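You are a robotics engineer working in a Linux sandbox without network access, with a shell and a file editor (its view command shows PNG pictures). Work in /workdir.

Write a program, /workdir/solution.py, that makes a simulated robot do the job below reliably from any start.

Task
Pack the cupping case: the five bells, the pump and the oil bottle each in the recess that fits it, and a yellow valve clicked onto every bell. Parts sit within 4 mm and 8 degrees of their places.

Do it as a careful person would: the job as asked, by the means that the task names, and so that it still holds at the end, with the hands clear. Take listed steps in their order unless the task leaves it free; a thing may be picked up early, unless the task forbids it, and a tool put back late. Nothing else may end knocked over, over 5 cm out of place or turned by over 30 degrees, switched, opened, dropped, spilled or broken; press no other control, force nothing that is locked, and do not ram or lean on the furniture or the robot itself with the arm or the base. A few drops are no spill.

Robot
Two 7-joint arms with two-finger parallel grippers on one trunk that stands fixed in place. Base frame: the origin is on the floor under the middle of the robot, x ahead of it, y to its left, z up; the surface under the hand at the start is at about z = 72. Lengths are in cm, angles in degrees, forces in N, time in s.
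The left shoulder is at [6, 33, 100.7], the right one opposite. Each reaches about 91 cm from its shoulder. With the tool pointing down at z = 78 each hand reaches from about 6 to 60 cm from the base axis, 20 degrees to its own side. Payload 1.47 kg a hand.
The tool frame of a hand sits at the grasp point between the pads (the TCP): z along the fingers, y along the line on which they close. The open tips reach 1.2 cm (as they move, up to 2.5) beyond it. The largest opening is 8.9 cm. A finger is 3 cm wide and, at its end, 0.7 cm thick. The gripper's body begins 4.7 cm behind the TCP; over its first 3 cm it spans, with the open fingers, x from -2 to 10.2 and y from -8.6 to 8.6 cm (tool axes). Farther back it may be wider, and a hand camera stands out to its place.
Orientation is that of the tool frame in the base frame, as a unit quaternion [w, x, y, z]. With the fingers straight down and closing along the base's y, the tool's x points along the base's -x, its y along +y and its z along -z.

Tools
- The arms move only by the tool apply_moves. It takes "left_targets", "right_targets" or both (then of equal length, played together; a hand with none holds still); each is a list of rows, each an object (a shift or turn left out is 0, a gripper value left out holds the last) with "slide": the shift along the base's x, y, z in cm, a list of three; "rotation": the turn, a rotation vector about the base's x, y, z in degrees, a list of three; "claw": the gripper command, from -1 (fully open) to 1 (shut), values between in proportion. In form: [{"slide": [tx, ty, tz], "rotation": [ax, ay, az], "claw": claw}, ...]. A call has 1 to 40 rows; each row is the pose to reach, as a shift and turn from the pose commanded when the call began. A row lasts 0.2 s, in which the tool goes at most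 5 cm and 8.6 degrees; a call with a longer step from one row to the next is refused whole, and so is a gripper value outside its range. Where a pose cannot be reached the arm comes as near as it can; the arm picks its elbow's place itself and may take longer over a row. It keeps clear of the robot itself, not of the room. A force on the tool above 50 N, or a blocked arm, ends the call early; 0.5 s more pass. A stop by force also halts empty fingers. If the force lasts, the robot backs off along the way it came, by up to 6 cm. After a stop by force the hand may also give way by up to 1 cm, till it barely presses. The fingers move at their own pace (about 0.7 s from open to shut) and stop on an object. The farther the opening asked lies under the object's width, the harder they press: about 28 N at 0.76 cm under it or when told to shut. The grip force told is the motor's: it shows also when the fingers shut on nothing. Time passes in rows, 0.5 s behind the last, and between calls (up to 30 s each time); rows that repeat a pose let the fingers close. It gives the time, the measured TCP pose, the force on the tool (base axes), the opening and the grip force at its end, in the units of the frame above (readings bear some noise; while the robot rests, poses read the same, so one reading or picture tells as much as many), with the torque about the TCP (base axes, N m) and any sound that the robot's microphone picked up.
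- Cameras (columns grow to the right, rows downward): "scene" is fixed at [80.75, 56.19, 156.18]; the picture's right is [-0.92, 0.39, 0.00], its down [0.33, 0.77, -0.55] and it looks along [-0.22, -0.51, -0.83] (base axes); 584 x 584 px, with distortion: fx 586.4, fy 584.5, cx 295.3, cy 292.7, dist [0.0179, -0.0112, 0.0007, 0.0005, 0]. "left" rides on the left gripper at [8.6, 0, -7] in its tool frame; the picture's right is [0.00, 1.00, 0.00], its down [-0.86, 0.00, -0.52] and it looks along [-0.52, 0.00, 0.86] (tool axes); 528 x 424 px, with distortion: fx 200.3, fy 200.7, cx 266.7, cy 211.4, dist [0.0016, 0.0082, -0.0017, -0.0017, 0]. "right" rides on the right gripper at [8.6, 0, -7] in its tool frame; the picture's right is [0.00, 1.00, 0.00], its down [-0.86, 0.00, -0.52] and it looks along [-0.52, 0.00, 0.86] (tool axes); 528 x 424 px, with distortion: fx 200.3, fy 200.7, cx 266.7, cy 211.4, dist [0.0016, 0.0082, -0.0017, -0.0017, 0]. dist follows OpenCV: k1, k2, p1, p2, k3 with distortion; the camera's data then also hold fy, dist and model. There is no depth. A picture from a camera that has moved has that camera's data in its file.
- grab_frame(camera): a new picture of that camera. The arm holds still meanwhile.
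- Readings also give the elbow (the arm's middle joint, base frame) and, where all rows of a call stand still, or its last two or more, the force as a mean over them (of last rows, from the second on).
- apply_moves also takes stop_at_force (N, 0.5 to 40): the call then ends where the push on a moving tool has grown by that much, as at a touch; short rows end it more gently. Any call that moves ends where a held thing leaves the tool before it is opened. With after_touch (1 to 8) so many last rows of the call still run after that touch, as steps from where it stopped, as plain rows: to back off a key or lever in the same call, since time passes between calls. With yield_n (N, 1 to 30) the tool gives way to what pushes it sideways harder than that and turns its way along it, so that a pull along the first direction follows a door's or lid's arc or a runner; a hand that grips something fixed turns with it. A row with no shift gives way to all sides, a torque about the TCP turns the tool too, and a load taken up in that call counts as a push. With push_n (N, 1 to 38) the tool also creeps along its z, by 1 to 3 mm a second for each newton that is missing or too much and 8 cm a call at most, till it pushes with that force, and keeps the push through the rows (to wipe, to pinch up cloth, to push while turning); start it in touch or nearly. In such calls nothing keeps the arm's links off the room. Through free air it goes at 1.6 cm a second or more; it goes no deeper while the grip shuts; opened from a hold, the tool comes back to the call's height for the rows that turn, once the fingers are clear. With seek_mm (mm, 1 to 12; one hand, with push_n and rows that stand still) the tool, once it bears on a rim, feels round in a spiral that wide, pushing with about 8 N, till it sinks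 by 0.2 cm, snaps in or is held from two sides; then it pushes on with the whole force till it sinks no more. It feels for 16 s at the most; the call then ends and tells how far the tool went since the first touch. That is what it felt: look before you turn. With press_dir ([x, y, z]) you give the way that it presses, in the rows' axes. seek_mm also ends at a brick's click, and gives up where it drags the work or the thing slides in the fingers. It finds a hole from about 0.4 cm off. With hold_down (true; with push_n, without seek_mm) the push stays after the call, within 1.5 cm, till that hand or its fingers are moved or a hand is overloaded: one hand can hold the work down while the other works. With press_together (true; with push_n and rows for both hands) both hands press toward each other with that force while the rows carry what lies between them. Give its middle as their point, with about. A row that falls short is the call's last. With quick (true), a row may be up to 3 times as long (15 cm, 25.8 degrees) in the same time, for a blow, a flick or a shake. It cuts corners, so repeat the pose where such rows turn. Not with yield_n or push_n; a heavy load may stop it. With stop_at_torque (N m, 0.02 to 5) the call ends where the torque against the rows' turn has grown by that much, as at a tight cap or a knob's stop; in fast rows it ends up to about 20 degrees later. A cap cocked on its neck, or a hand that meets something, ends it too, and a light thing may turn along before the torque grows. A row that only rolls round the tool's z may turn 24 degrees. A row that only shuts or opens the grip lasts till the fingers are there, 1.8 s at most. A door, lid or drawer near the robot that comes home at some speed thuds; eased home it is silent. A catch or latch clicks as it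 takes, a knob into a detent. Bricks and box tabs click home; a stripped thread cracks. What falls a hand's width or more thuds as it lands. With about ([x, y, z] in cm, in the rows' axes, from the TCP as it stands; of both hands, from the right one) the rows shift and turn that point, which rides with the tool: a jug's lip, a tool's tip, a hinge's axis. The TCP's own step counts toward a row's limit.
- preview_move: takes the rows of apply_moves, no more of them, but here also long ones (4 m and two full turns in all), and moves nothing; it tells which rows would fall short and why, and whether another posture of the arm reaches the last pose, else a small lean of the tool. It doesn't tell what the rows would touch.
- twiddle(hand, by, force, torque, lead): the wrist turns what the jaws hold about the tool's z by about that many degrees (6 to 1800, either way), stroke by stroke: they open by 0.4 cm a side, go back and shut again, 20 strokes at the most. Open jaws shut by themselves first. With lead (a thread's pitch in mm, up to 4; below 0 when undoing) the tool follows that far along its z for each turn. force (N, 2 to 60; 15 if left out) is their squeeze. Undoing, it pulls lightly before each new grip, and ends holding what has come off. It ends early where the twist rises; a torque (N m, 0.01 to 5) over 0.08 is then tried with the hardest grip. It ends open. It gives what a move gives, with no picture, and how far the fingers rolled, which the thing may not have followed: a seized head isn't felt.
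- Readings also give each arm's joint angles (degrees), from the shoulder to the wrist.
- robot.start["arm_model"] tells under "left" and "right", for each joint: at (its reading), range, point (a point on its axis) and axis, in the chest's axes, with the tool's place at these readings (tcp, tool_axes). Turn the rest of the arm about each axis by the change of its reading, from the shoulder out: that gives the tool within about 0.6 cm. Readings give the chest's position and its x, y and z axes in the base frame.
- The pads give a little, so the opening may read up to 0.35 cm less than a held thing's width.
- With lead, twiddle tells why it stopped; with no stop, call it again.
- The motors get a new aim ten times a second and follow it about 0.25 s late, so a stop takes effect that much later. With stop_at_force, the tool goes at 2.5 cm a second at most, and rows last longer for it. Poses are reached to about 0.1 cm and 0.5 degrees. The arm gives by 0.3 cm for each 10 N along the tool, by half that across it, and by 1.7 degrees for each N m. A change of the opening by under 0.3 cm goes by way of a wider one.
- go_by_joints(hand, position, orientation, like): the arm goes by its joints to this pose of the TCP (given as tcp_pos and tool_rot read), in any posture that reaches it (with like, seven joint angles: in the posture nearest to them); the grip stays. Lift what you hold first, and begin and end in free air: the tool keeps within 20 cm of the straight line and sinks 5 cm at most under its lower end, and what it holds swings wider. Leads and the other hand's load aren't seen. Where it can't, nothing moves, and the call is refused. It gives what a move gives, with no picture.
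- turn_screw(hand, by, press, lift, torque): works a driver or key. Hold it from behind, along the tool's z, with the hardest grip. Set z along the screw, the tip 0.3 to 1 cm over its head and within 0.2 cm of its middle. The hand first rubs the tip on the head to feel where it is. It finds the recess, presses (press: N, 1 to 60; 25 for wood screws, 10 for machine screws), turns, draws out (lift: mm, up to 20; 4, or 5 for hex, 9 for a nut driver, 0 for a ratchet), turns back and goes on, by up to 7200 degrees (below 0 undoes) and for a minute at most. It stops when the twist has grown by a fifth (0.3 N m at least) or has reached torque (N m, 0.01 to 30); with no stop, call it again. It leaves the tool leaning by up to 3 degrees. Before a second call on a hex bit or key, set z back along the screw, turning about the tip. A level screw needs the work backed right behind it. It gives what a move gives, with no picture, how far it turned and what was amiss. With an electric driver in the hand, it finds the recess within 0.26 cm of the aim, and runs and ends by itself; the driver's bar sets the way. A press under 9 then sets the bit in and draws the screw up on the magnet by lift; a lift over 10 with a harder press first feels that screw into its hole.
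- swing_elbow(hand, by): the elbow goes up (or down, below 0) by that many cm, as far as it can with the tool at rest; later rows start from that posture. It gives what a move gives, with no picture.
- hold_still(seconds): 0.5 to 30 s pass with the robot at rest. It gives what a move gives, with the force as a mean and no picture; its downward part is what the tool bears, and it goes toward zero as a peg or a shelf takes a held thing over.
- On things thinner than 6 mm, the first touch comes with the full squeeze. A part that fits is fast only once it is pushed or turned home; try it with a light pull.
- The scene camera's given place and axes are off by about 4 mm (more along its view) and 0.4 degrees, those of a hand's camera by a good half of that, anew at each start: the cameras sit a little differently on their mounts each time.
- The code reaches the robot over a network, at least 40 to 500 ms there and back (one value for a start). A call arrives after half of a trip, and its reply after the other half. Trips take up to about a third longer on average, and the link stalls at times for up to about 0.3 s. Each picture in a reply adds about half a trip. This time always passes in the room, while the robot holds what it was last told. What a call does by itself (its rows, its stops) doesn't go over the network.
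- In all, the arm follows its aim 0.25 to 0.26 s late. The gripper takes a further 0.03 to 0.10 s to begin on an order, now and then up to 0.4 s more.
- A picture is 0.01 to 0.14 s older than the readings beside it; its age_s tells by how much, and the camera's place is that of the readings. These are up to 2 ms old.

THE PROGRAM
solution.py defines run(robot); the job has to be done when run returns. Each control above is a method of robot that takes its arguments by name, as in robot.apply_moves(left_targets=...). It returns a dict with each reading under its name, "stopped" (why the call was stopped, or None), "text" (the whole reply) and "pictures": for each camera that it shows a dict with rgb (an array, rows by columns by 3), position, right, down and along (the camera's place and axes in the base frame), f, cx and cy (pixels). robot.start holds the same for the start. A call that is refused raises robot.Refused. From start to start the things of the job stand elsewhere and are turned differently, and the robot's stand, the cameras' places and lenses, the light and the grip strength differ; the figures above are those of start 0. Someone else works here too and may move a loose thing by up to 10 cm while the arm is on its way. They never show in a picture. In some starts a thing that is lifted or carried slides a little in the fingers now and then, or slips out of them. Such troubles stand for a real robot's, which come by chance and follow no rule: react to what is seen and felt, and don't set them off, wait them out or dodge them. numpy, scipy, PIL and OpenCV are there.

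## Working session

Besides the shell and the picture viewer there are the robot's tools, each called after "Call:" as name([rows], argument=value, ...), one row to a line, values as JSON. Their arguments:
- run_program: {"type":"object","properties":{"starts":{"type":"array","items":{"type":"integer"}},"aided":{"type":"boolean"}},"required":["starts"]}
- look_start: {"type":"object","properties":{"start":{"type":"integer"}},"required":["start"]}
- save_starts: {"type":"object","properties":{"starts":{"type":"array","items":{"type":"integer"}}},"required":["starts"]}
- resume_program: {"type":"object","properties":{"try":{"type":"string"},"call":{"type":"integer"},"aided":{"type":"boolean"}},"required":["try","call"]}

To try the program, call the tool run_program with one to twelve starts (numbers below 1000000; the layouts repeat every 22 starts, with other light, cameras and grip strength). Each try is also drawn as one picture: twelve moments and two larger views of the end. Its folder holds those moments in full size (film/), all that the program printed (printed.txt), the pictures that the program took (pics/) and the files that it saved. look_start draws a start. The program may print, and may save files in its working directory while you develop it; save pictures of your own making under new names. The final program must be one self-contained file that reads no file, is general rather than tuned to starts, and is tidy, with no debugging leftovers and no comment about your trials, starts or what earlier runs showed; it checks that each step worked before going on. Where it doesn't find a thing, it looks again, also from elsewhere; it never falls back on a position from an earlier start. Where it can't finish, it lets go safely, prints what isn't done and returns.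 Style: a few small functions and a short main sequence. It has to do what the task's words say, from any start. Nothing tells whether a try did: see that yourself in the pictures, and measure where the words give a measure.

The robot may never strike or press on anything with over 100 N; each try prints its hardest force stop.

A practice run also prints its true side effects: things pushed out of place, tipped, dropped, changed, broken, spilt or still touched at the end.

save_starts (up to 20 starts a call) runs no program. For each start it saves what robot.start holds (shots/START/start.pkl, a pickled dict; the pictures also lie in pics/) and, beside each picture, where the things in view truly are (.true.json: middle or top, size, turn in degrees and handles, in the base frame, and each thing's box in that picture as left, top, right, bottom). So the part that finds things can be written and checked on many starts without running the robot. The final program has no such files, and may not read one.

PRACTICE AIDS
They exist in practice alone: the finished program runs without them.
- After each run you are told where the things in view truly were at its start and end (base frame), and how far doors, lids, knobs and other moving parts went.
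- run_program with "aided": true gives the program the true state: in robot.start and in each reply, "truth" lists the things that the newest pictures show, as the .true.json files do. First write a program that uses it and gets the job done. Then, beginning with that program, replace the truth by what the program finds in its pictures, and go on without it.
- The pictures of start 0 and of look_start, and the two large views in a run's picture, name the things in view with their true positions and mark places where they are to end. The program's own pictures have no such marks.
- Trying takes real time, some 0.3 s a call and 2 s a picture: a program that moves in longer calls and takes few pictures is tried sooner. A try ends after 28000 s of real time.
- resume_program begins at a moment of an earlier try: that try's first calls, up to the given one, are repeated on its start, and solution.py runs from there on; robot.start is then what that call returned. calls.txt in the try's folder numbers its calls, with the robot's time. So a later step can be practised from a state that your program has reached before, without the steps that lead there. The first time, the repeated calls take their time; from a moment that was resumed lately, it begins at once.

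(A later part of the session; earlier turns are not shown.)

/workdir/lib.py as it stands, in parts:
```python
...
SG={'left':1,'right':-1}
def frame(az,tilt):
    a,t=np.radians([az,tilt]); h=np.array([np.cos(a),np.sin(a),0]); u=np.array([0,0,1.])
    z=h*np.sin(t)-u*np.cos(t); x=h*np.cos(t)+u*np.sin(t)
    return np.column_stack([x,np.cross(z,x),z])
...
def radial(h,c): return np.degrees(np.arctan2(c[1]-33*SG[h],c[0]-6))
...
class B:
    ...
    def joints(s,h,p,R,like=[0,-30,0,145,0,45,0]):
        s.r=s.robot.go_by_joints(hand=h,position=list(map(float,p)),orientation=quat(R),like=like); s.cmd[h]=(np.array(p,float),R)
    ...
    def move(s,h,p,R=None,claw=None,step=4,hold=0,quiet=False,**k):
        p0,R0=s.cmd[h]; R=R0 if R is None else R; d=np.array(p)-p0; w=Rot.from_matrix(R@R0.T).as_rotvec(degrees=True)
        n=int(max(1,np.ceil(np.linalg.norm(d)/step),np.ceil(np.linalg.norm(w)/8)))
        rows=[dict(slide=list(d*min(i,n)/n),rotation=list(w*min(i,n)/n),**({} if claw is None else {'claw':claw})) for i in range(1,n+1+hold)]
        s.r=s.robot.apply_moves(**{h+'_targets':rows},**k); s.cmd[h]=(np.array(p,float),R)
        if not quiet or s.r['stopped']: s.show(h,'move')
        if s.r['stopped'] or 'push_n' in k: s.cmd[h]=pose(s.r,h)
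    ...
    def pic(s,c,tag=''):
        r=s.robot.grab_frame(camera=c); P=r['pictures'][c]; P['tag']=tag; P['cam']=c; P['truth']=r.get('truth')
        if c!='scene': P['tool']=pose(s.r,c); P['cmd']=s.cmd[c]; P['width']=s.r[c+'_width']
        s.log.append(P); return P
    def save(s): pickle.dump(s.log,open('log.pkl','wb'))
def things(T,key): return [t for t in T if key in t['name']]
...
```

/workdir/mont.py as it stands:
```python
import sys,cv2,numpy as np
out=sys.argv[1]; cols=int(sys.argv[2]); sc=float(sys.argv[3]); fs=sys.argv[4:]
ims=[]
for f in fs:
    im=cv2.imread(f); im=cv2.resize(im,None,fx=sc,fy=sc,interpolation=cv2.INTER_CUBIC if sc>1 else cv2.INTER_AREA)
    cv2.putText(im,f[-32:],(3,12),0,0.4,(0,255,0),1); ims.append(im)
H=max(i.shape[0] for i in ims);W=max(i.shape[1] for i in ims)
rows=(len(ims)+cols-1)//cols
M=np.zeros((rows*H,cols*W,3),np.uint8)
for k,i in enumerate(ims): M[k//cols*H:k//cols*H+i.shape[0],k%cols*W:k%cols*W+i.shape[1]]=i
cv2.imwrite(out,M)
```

```bash
cd /workdir; sed -E 's/"?(left|right) joints allow[^]]*\]"?//' runs/006_start1/printed.txt | cut -c1-260
```

```text
move right 10.2 [ 53.2  -12.16  85.88] err [-0.3  -0.06  0.08] [-0.02  0.05 -0.11] F [0.7, -0.2, -0.7] w 8.88 0.0 None [ 15   7   7 143  -9   0   8] []
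move right 11.6 [ 53.5  -12.26  77.44] err [ 0.   -0.16 -0.36] [-0.02  0.05 -0.11] F [-0.3, -0.2, 0.1] w 8.88 0.0 None [ 27  22  -6 141 -14 -14  12] []
   corr [0.   0.16 0.36] -> [ 0.04 -0.12 -0.08]
   corr [ 0.04 -0.12 -0.08] -> [ 0.02  0.03 -0.1 ]
move right 15.7 [ 53.46 -12.12  77.88] err [-0.08 -0.06 -0.2 ] [-0.02  0.05 -0.11] F [-0.9, 0.0, 0.0] w 3.6 27.7 None [ 27  22  -6 141 -14 -13  12] []
move right 17.3 [ 53.5  -12.14  86.21] err [-0.04 -0.08  0.13] [-0.02  0.05 -0.11] F [0.0, -0.3, -1.8] w 3.6 27.6 None [ 12   7  10 142 -10   1   8] []
TRUTH [('small cup', [53.6, -12.1, 84.4], -14.0, 0)]
move right 20.2 [64.65 20.64 86.17] err [ 0.15 -0.28  0.37] [-0.07 -0.13 -0.09] F [-0.4, -0.3, 0.2] w 3.6 28.4 None [ 35  55  12  64 -16  32   8] []
move right 21.6 [64.52 20.71 80.89] err [ 0.02 -0.21  0.09] [-0.14 -0.04  0.02] F [0.0, 0.2, -2.3] w 3.6 27.9 None [ 36  60  11  65 -16  27   9] []
   corr [-0.02  0.21 -0.09] -> [-0.05 -0.07 -0.07]
   corr [-0.05 -0.07 -0.07] -> [ 0.06 -0.01 -0.01]
TRUTH [('small cup', [64.5, 21.0, 79.0], 5.0, 0)]
move right 26.7 [64.41 21.   79.1 ] err [-0.02 -0.06  1.46] [-0.11 -0.03 -0.08] F [-1.4, 0.0, 1.6] w 3.55 28.1 stopped in row 9 (right hand): the force on the tool changed by as much as was asked; the commanded pose now lies on the row's line, as far along as 
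TRUTH [('small cup', [64.5, 21.0, 77.3], 5.0, 0)]
move right 28.4 [64.41 20.99 79.06] err [ 0.   -0.01 -0.04] [0. 0. 0.] F [-0.2, 1.0, 0.0] w 8.86 0.1 None [ 36  62  10  64 -16  26   9] []
move right 29.5 [64.33 21.19 86.96] err [-0.08  0.19 -0.14] [0. 0. 0.] F [-0.7, -0.3, 0.0] w 8.86 0.0 None [ 36  55  12  63 -15  33   8] []
TRUTH [('small cup', [64.4, 21.0, 77.3], 5.0, 0)]
move right 33.4 [ 47.41 -13.47  86.02] err [0.21 0.13 0.02] [ 0.09 -0.16  0.04] F [-0.2, 0.9, 0.0] w 4.0 0.0 None [ 24  -2   2 155   2  -2  -1] []
move right 35.7 [ 47.32 -13.66  76.12] err [ 0.12 -0.06  0.12] [ 0.09 -0.16  0.04] F [1.0, 0.1, 0.0] w 4.0 0.0 None [ 18  20   9 153   8 -23  -8] []
   corr [-0.12  0.06 -0.12] -> [ 0.1  -0.04  0.08]
   corr [ 0.1  -0.04  0.08] -> [0.07 0.   0.03]
move right 39.6 [ 47.14 -13.6   75.97] err [-0.04 -0.02  0.01] [ 0.09 -0.16  0.04] F [0.7, -0.1, -0.1] w 1.87 27.8 None [ 18  20   9 154   8 -24  -8] []
move right 41.5 [ 47.33 -13.65  88.05] err [ 0.15 -0.07  0.09] [ 0.09 -0.16  0.04] F [0.0, 0.3, -0.5] w 1.87 27.7 None [ 17  -7   9 154   8   2  -6] []
TRUTH [('cupping v', [41.7, 14.6, 73.2], -17.0, 0), ('cupping v', [50.2, 6.3, 74.1], 85.0, 0), ('cupping v', [47.4, -13.6, 86.3], -64.0, 0), ('cupping v', [44.5, 19.8, 72.9], -87.0, 90), ('cupping v', [61.6, -6.7, 74.1], 117.0, 0)]
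move right 44.6 [64.6  21.07 86.7 ] err [ 0.1   0.15 -0.1 ] [ 0.13 -0.05 -0.04] F [-0.1, -0.2, -0.2] w 1.87 28.3 None [ 34  56  15  63 -19  33   9] []
move right 45.9 [64.68 21.05 83.62] err [ 0.18  0.13 -0.18] [ 0.09  0.05 -0.03] F [0.4, 0.6, -0.1] w 1.87 28.0 None [ 34  58  14  63 -19  30  10] []
   corr [-0.18 -0.13  0.18] -> [0.07 0.04 0.01]
   corr [0.07 0.04 0.01] -> [ 0.02 -0.05  0.04]
TRUTH [('cupping v', [41.7, 14.6, 73.2], -17.0, 0), ('cupping v', [50.2, 6.3, 74.1], 85.0, 0), ('cupping v', [64.5, 21.0, 82.0], -46.0, 0), ('cupping v', [44.5, 19.8, 72.9], -87.0, 90), ('cupping v', [61.6, -6.7, 74.1], 117.0, 0)]
move right 50.9 [64.45 20.93 83.03] err [0.06 0.1  2.04] [-0.05  0.12 -0.04] F [-0.1, 0.5, -0.2] w 1.87 27.9 stopped in row 8 (right hand): the force on the tool changed by as much as was asked; the commanded pose now lies on the row's line, as far along as th
TRUTH [('cupping v', [41.7, 14.6, 73.2], -17.0, 0), ('cupping v', [50.2, 6.3, 74.1], 85.0, 0), ('cupping v', [64.5, 21.0, 81.2], -46.0, 0), ('cupping v', [44.5, 19.8, 72.9], -87.0, 90), ('cupping v', [61.6, -6.7, 74.1], 117.0, 0)]
move right 52.6 [64.47 20.95 83.03] err [0.02 0.02 0.15] [ 0.18 -0.17  0.01] F [-0.1, -1.1, 1.7] w 1.87 27.9 None [ 34  58  14  64 -19  29  10] []
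move right 54.0 [64.45 20.94 83.02] err [0.   0.01 0.29] [ 0.34 -0.26  0.06] F [0.7, 0.3, 2.8] w 1.87 27.8 None [ 34  58  14  65 -19  29  10] []
move right 55.3 [64.45 20.94 83.02] err [0.   0.01 0.44] [ 0.34 -0.26  0.06] F [0.0, 0.6, 4.0] w 1.87 27.5 None [ 34  58  14  65 -19  29  10] []
move right 56.7 [64.43 20.93 82.93] err [-0.02  0.    0.5 ] [ 0.34 -0.26  0.06] F [-0.6, -0.7, 4.9] w 1.87 28.3 None [ 34  58  13  65 -19  28  10] []
move right 58.0 [64.44 20.94 82.9 ] err [-0.01  0.01  0.62] [ 0.38 -0.36  0.05] F [-0.8, -1.0, 6.2] w 1.87 27.6 None [ 34  58  13  65 -19  28  10] []
move right 59.3 [64.42 20.94 82.86] err [-0.03  0.01  0.73] [ 0.42 -0.46  0.04] F [0.6, -0.3, 7.7] w 1.87 27.9 None [ 34  58  13  65 -19  28  10] []
move right 60.7 [64.44 20.96 82.85] err [-0.01  0.03  0.87] [ 0.42 -0.46  0.04] F [-1.3, -1.7, 8.1] w 1.87 28.1 None [ 34  58  13  65 -19  28  10] []
move right 62.0 [64.48 20.99 82.47] err [0.03 0.06 0.64] [ 0.38 -0.36  0.05] F [-1.2, -1.6, 7.7] w 1.87 28.0 None [ 34  59  13  64 -19  28  10] [, 'heard: snap']
TRUTH [('cupping v', [41.7, 14.6, 73.2], -17.0, 0), ('cupping v', [50.2, 6.3, 74.1], 85.0, 0), ('cupping v', [64.5, 21.0, 80.7], -46.0, 0), ('cupping v', [44.5, 19.8, 72.9], -87.0, 90), ('cupping v', [61.6, -6.7, 74.1], 117.0, 0)]
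move right 64.1 [64.46 20.97 82.45] err [0.01 0.04 0.62] [ 0.34 -0.26  0.06] F [-0.3, 0.3, 0.2] w 3.99 0.0 None [ 34  59  13  65 -19  28  10] []
move right 65.4 [64.39 20.91 90.05] err [-0.06 -0.02  0.22] [ 0.34 -0.26  0.06] F [0.2, 0.0, -0.1] w 8.89 0.1 None [ 34  52  15  63 -18  36   9] []
TRUTH [('cupping v', [41.7, 14.6, 73.2], -17.0, 0), ('cupping v', [50.2, 6.3, 74.1], 85.0, 0), ('cupping v', [64.5, 21.0, 80.7], -46.0, 0), ('cupping v', [44.5, 19.8, 72.9], -87.0, 90), ('cupping v', [61.6, -6.7, 74.1], 117.0, 0)]
move right 69.2 [ 64.33 -15.12  85.86] err [0.13 0.38 0.06] [ 0.03 -0.23  0.17] F [-1.1, -0.5, 0.4] w 8.89 0.1 None [  8  21   8 122 -14   7  11] []
move right 70.5 [ 64.29 -15.27  77.66] err [ 0.09  0.23 -0.14] [-0.   -0.24  0.28] F [0.4, 0.4, 0.1] w 8.89 0.0 None [ 14  32   0 121 -16  -4  14] []
   corr [-0.09 -0.23  0.14] -> [ 0.01  0.23 -0.05]
   corr [ 0.01  0.23 -0.05] -> [0.   0.03 0.05]
move right 75.8 [ 64.19 -15.51  77.77] err [ 0.07 -0.01 -0.12] [ 0.03 -0.23  0.17] F [0.6, -0.2, 0.5] w 5.68 27.1 None [ 14  32   0 122 -16  -4  14] []
move right 77.5 [ 63.95 -15.18  86.12] err [-0.17  0.32  0.23] [ 0.03 -0.23  0.17] F [0.9, -0.4, -0.2] w 5.68 27.5 None [  8  20   8 123 -14   7  11] []
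TRUTH [('largest c', [64.0, -15.2, 84.4], -9.0, 0)]
move right 80.7 [71.48 19.33 85.88] err [-0.17 -0.6   0.08] [ 0.29 -0.24 -0.37] F [-0.6, -0.5, 0.9] w 5.68 27.4 None [ 37  80  13  19 -14  51   3] ['right hand out of reach, approached as far as the arm can: row 10 (row 10: the arm is stretched; short by 0.7 c
move right 82.0 [71.46 19.26 80.55] err [-0.19 -0.67 -0.25] [ 0.29 -0.24 -0.37] F [0.1, 0.4, -0.6] w 5.68 28.0 None [37 80  6 28 -7 42  2] []
   corr [0.19 0.67 0.25] -> [0.22 0.57 0.21]
   corr [0.22 0.57 0.21] -> [0.27 0.47 0.13]
TRUTH [('largest c', [71.4, 19.5, 79.0], 12.0, 0)]
move right 86.1 [71.36 19.38 80.34] err [-0.7  -1.79  2.08] [ 0.4  -0.44 -0.49] F [0.1, 0.1, -0.2] w 5.68 27.2 stopped in row 6 (right hand): the force on the tool changed by as much as was asked; the commanded pose now lies on the row's line, as far along as 
TRUTH [('largest c', [71.4, 19.4, 78.7], 12.0, 1)]
move right 87.8 [71.36 19.38 80.34] err [0. 0. 0.] [0. 0. 0.] F [0.2, -0.3, 0.0] w 8.89 0.1 None [37 78  6 30 -7 41  2] []
move right 89.1 [71.16 19.05 88.37] err [-0.2  -0.33  0.03] [-0.1   0.2   0.12] F [-1.8, 0.1, 1.0] w 8.89 0.1 None [37 69  6 34 -7 46  2] []
TRUTH [('largest c', [71.7, 20.0, 77.3], 8.0, 0)]
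move right 91.9 [61.83 -6.93 85.91] err [ 0.23 -0.23 -0.09] [-0.15  0.38  0.38] F [0.3, 0.9, 0.2] w 4.0 0.0 None [ 20  22   4 120  -5   8   3] []
move right 93.5 [61.66 -6.56 76.54] err [0.06 0.14 0.54] [-0.31  0.94  0.5 ] F [1.1, -0.7, 0.0] w 4.0 0.1 stopped in row 4 (right hand): the force on the tool passed its limit at 50 N (the readings are from after the stop); the commanded pose is now the measur
   corr [-0.06 -0.14 -0.54] -> [-0.09 -0.02 -0.13]
   corr [-0.09 -0.02 -0.13] -> [ 0.04 -0.05  0.  ]
move right 97.4 [61.56 -6.64 76.  ] err [0.05 0.08 0.13] [0. 0. 0.] F [1.1, -0.2, -0.2] w 1.9 27.4 None [ 24  35   1 119  -7  -4   5] [, 'stops so far: 1, the hardest at 50 N']
move right 99.1 [61.61 -6.76 87.84] err [ 0.1  -0.04 -0.03] [-0.05 -0.27 -0.02] F [-0.4, -0.5, 0.2] w 1.9 27.9 None [ 20  19   5 120  -5  12   3] [, 'stops so far: 1, the hardest at 50 N']
TRUTH [('cupping v', [41.7, 14.6, 73.2], -17.0, 0), ('cupping v', [50.2, 6.3, 74.1], 85.0, 0), ('cupping v', [64.5, 21.0, 80.7], -46.0, 0), ('cupping v', [44.5, 19.8, 72.9], -87.0, 90), ('cupping v', [61.6, -6.6, 86.1], 118.0, 0)]
move right 102.5 [71.35 19.39 87.03] err [-0.3  -0.54  0.23] [-0.05 -0.36 -0.35] F [-0.2, 0.6, 0.2] w 1.9 27.4 None [37 76  7 24 -8 50  2] ['right hand out of reach, approached as far as the arm can: row 8 (row 8: the arm is stretched; short by 0.8 cm and 0.0 
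move right 103.7 [71.34 19.18 83.82] err [-0.31 -0.75  0.02] [-0.19 -0.29 -0.37] F [0.2, 0.4, -1.1] w 1.9 27.2 None [37 74  7 32 -9 44  3] [, 'stops so far: 1, the hardest at 50 N']
   corr [ 0.31  0.75 -0.02] -> [0.2  0.55 0.05]
   corr [0.2  0.55 0.05] -> [ 0.24  0.44 -0.15]
TRUTH [('cupping v', [41.7, 14.6, 73.2], -17.0, 0), ('cupping v', [50.2, 6.3, 74.1], 85.0, 0), ('cupping v', [64.5, 21.0, 80.7], -46.0, 0), ('cupping v', [44.5, 19.8, 72.9], -87.0, 90), ('cupping v', [71.5, 19.5, 82.1], 130.0, 1)]
move right 109.3 [71.44 19.53 83.5 ] err [-0.72 -1.7   2.67] [ 0.13 -0.53 -0.34] F [0.7, 1.2, 1.9] w 1.9 27.7 stopped in row 5 (right hand): the force on the tool changed by as much as was asked; the commanded pose now lies on the row's line, as far along as t
TRUTH [('cupping v', [41.7, 14.6, 73.2], -17.0, 0), ('cupping v', [50.2, 6.3, 74.1], 85.0, 0), ('cupping v', [64.5, 21.0, 80.7], -46.0, 0), ('cupping v', [44.5, 19.8, 72.9], -87.0, 90), ('cupping v', [71.5, 19.6, 81.7], 131.0, 2)]
move right 111.0 [71.37 19.48 83.51] err [-0.07 -0.05  0.16] [-0.15  0.18 -0.11] F [0.3, 1.0, 1.8] w 1.9 28.4 None [38 78  4 26 -6 46  2] [, 'stops so far: 1, the hardest at 50 N']
move right 112.3 [71.41 19.53 83.5 ] err [-0.03  0.    0.3 ] [-0.07  0.21  0.02] F [-0.3, -0.3, 5.0] w 1.9 28.3 None [38 79  4 25 -6 46  2] [, 'stops so far: 1, the hardest at 50 N']
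move right 113.6 [71.42 19.52 83.5 ] err [-0.02 -0.01  0.45] [0.07 0.14 0.04] F [-0.2, -0.5, 4.9] w 1.9 27.9 None [38 77  5 28 -6 45  2] [, 'stops so far: 1, the hardest at 50 N']
move right 115.0 [71.49 19.57 83.49] err [0.05 0.04 0.59] [ 0.13  0.05 -0.08] F [-1.4, -1.2, 6.2] w 1.9 28.4 None [38 79  4 25 -6 46  2] [, 'stops so far: 1, the hardest at 50 N']
move right 116.3 [71.52 19.61 83.48] err [0.08 0.08 0.73] [ 0.32 -0.15 -0.03] F [-0.6, 0.0, 6.9] w 1.9 28.0 None [38 79  4 24 -6 46  2] [, 'stops so far: 1, the hardest at 50 N']
move right 117.6 [71.54 19.61 83.47] err [0.1  0.08 0.87] [ 0.42 -0.12 -0.  ] F [-0.7, 0.3, 7.9] w 1.9 28.7 None [38 79  5 25 -6 46  2] [, 'stops so far: 1, the hardest at 50 N']
move right 118.9 [71.57 19.61 83.47] err [0.13 0.08 1.02] [ 0.46 -0.22 -0.01] F [-2.3, -0.5, 10.1] w 1.9 28.2 None [38 78  5 26 -6 45  2] [, 'stops so far: 1, the hardest at 50 N']
move right 120.4 [71.59 19.64 83.47] err [0.15 0.11 1.17] [ 0.57 -0.45 -0.1 ] F [1.3, -1.4, 9.7] w 1.9 28.0 None [38 82  5 19 -6 48  1] [, 'stops so far: 1, the hardest at 50 N']
TRUTH [('cupping v', [41.7, 14.6, 73.2], -17.0, 0), ('cupping v', [50.2, 6.3, 74.1], 85.0, 0), ('cupping v', [64.5, 21.0, 80.7], -46.0, 0), ('cupping v', [44.5, 19.8, 72.9], -87.0, 90), ('cupping v', [71.7, 19.7, 81.7], 130.0, 2)]
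move right 122.7 [71.56 19.68 83.45] err [0.12 0.15 1.15] [ 0.5  -0.33 -0.02] F [0.9, 0.1, 0.1] w 4.01 0.2 None [38 82  5 18 -6 48  2] [, 'stops so far: 1, the hardest at 50 N']
move right 124.0 [71.22 19.54 87.18] err [-0.22  0.01 -3.12] [ 0.06  0.26 -0.06] F [-0.2, 0.2, 0.8] w 8.89 0.1 None [38 76  4 24 -5 50  2] ['right hand out of reach, approached as far as the arm can: row 2 (row 2: the arm is stretched; short by 2.9 cm and 0.0 
TRUTH [('cupping v', [41.7, 14.6, 73.2], -17.0, 0), ('cupping v', [50.2, 6.3, 74.1], 85.0, 0), ('cupping v', [64.5, 21.0, 80.7], -46.0, 0), ('cupping v', [44.5, 19.8, 72.9], -87.0, 90), ('cupping v', [71.6, 19.7, 81.4], 175.0, 21)]
```

```bash
cd /workdir; python3 mont.py v/m1.png 7 0.52 $(for i in $(seq 0 39); do echo shots/$i/pics/000_left.png; done)
```

```text
(no output)
```

View /workdir/v/m1.png

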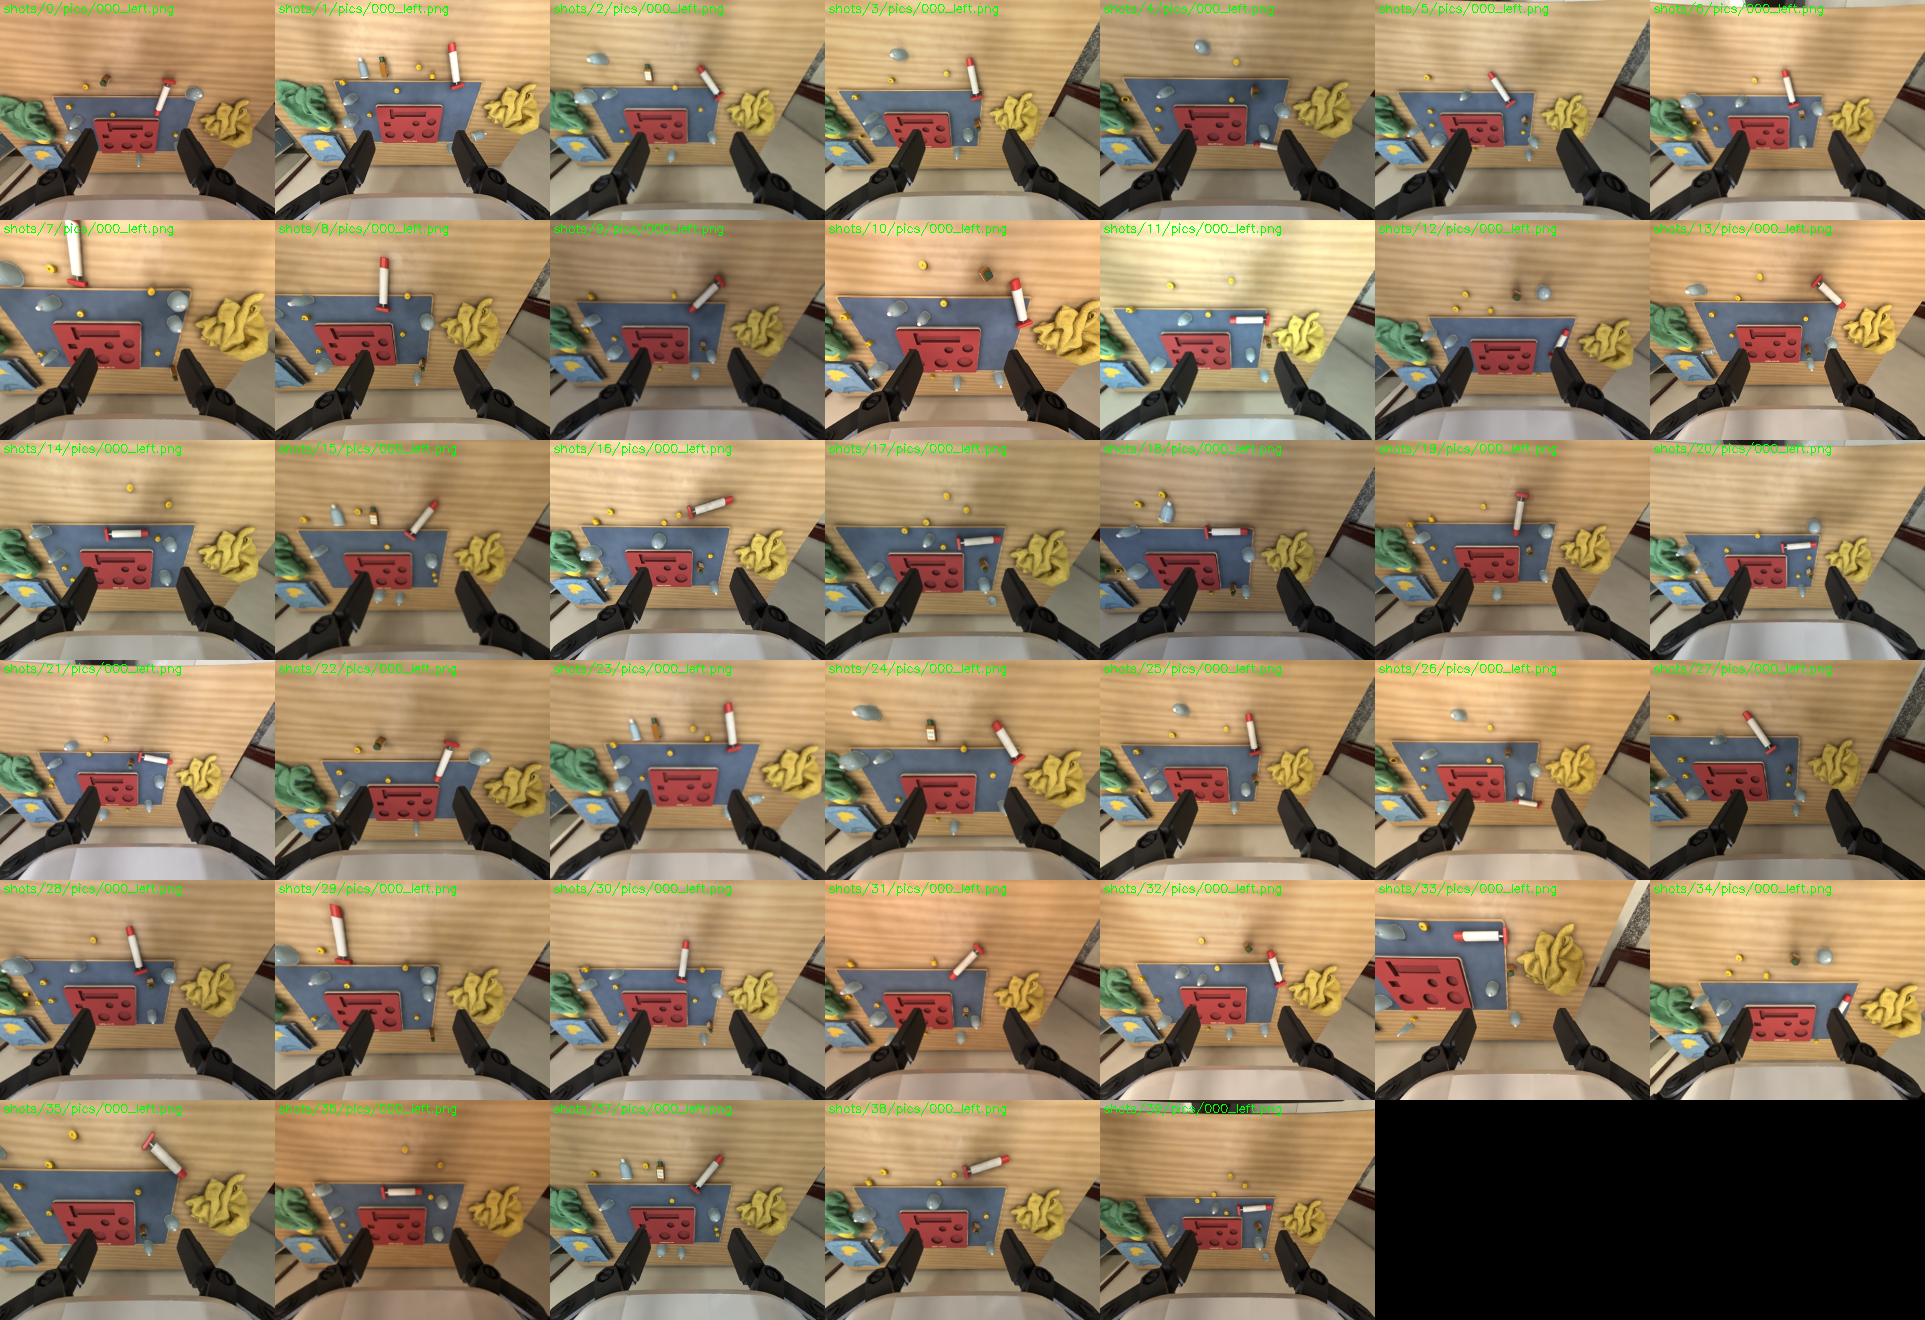

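```bash
cd /workdir; python3 -c "
import pickle
for k in range(40):
    d=pickle.load(open(f'shots/{k}/start.pkl','rb')); print(k,d['left_tcp_pos'],d['right_tcp_pos'],d['left_tool_rot'],d['pictures']['left']['f'],d['pictures']['left']['dist'],d['pictures']['left']['rgb'].shape,d['arm_model']['left']['point'][0])
" | awk 'NR%3==2 || NR==34'
cat > solution.py <<'E'
import sys; sys.path.insert(0,'/workdir')
from lib import *
def run(robot):
    t0=time.time()
    b=B(robot); T=list(robot.start['truth'])
    for h in SG:
        p,R=b.cmd[h]
        if p[2]<98: b.move(h,[p[0],p[1],98],quiet=True)
        b.joints(h,[40,SG[h]*40,100],frame(0,10),like=[0,-30,0,145,0,45,0])
    T+=b.pic('scene','scene')['truth']
    case=np.array((things(T,'case')+[dict(centre=[67.5,1,74])])[0]['centre'])
    for h in SG:
        s=SG[h]
        for x,y,z,daz,tilt in [(-22,26,93,0,25),(3,26,91,0,35),(6,4,90,0,35),(-6,0,86,60,15),(-6,0,86,-60,15),(-24,2,92,0,25)]:
            p=case+[x,s*y,0]; p[2]=z
            b.move(h,p,frame(radial(h,p)+daz,tilt),quiet=True,hold=1); T+=b.pic(h,'survey')['truth']
        done=[]
        for t in sorted(T,key=lambda t:t['centre'][0]):
            if not any(k in t['name'] for k in ('bell','valve','pump','bottle')): continue
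            c=np.array(t['centre'])
            if (c[1]>0)!=(s>0) or any(np.linalg.norm(c-d)<9 for d in done): continue
            done.append(c)
            d=np.hypot(c[1]-33*s,c[0]-6); R=frame(radial(h,c),np.interp(d,[35,45,75,85],[10,30,30,45]))
            for side in (-4,4):
                p=c+R[:,1]*side-R[:,0]*(2+max(0,d-78)); p[2]=85
                b.move(h,p,R,quiet=True,hold=1); P=b.pic(h,'close'); P['about']=c
        b.move(h,[70,s*20,90],quiet=True)
        b.move(h,[40,s*40,100],frame(0,10),quiet=True)
    b.save(); print('real',time.time()-t0,len(b.log))
E
```

```text
1 [44.49, 12.74, 105.75] [48.52, -28.7, 99.46] [0.0, 0.0, 1.0, 0.0] 200.3 [ 0.0016  0.0082 -0.0017 -0.0017  0.    ] (424, 528, 3) [6.0, 33.0, 0.0]
4 [45.79, 6.71, 102.65] [44.45, -31.8, 105.09] [0.0, 0.0, 1.0, 0.0] 200.3 [ 0.0016  0.0082 -0.0017 -0.0017  0.    ] (424, 528, 3) [6.0, 33.0, 0.0]
7 [49.77, 19.37, 97.43] [43.79, -14.93, 104.18] [-0.001, 0.0, 1.0, 0.0] 200.3 [ 0.0016  0.0082 -0.0017 -0.0017  0.    ] (424, 528, 3) [6.0, 33.0, 0.0]
10 [47.4, 14.48, 97.66] [54.54, -29.68, 101.09] [0.0, -0.001, 1.0, 0.0] 200.3 [ 0.0016  0.0082 -0.0017 -0.0017  0.    ] (424, 528, 3) [6.0, 33.0, 0.0]
13 [44.03, 14.29, 105.87] [45.5, -23.01, 100.02] [0.0, 0.0, 1.0, 0.0] 200.3 [ 0.0016  0.0082 -0.0017 -0.0017  0.    ] (424, 528, 3) [6.0, 33.0, 0.0]
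16 [42.22, 18.97, 104.41] [44.45, -12.9, 102.07] [0.0, 0.0, 1.0, 0.0] 200.3 [ 0.0016  0.0082 -0.0017 -0.0017  0.    ] (424, 528, 3) [6.0, 33.0, 0.0]
19 [42.87, 17.4, 106.78] [42.65, -17.99, 105.25] [0.0, 0.0, 1.0, 0.0] 200.3 [ 0.0016  0.0082 -0.0017 -0.0017  0.    ] (424, 528, 3) [6.0, 33.0, 0.0]
22 [43.75, 15.1, 99.12] [39.56, -24.01, 107.63] [0.0, 0.0, 1.0, 0.0] 200.3 [ 0.0016  0.0082 -0.0017 -0.0017  0.    ] (424, 528, 3) [6.0, 33.0, 0.0]
25 [41.68, 20.11, 108.08] [43.78, -14.98, 102.34] [0.0, -0.001, 1.0, 0.0] 200.3 [ 0.0016  0.0082 -0.0017 -0.0017  0.    ] (424, 528, 3) [6.0, 33.0, 0.0]
28 [44.96, 10.93, 103.47] [38.64, -25.47, 105.11] [0.0, 0.0, 1.0, 0.0] 200.3 [ 0.0016  0.0082 -0.0017 -0.0017  0.    ] (424, 528, 3) [6.0, 33.0, 0.0]
31 [41.48, 20.56, 103.92] [40.02, -23.25, 105.15] [0.0, 0.0, 1.0, 0.0] 200.3 [ 0.0016  0.0082 -0.0017 -0.0017  0.    ] (424, 528, 3) [6.0, 33.0, 0.0]
33 [56.84, 32.58, 100.85] [37.49, -11.24, 106.5] [0.0, -0.001, 1.0, 0.0] 200.3 [ 0.0016  0.0082 -0.0017 -0.0017  0.    ] (424, 528, 3) [6.0, 33.0, 0.0]
34 [43.94, 14.51, 98.56] [51.96, -23.12, 99.49] [0.0, 0.0, 1.0, 0.0] 200.3 [ 0.0016  0.0082 -0.0017 -0.0017  0.    ] (424, 528, 3) [6.0, 33.0, 0.0]
37 [42.84, 17.52, 106.14] [43.63, -15.5, 98.83] [0.0, 0.0, 1.0, 0.0] 200.3 [ 0.0016  0.0082 -0.0017 -0.0017  0.    ] (424, 528, 3) [6.0, 33.0, 0.0]
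```

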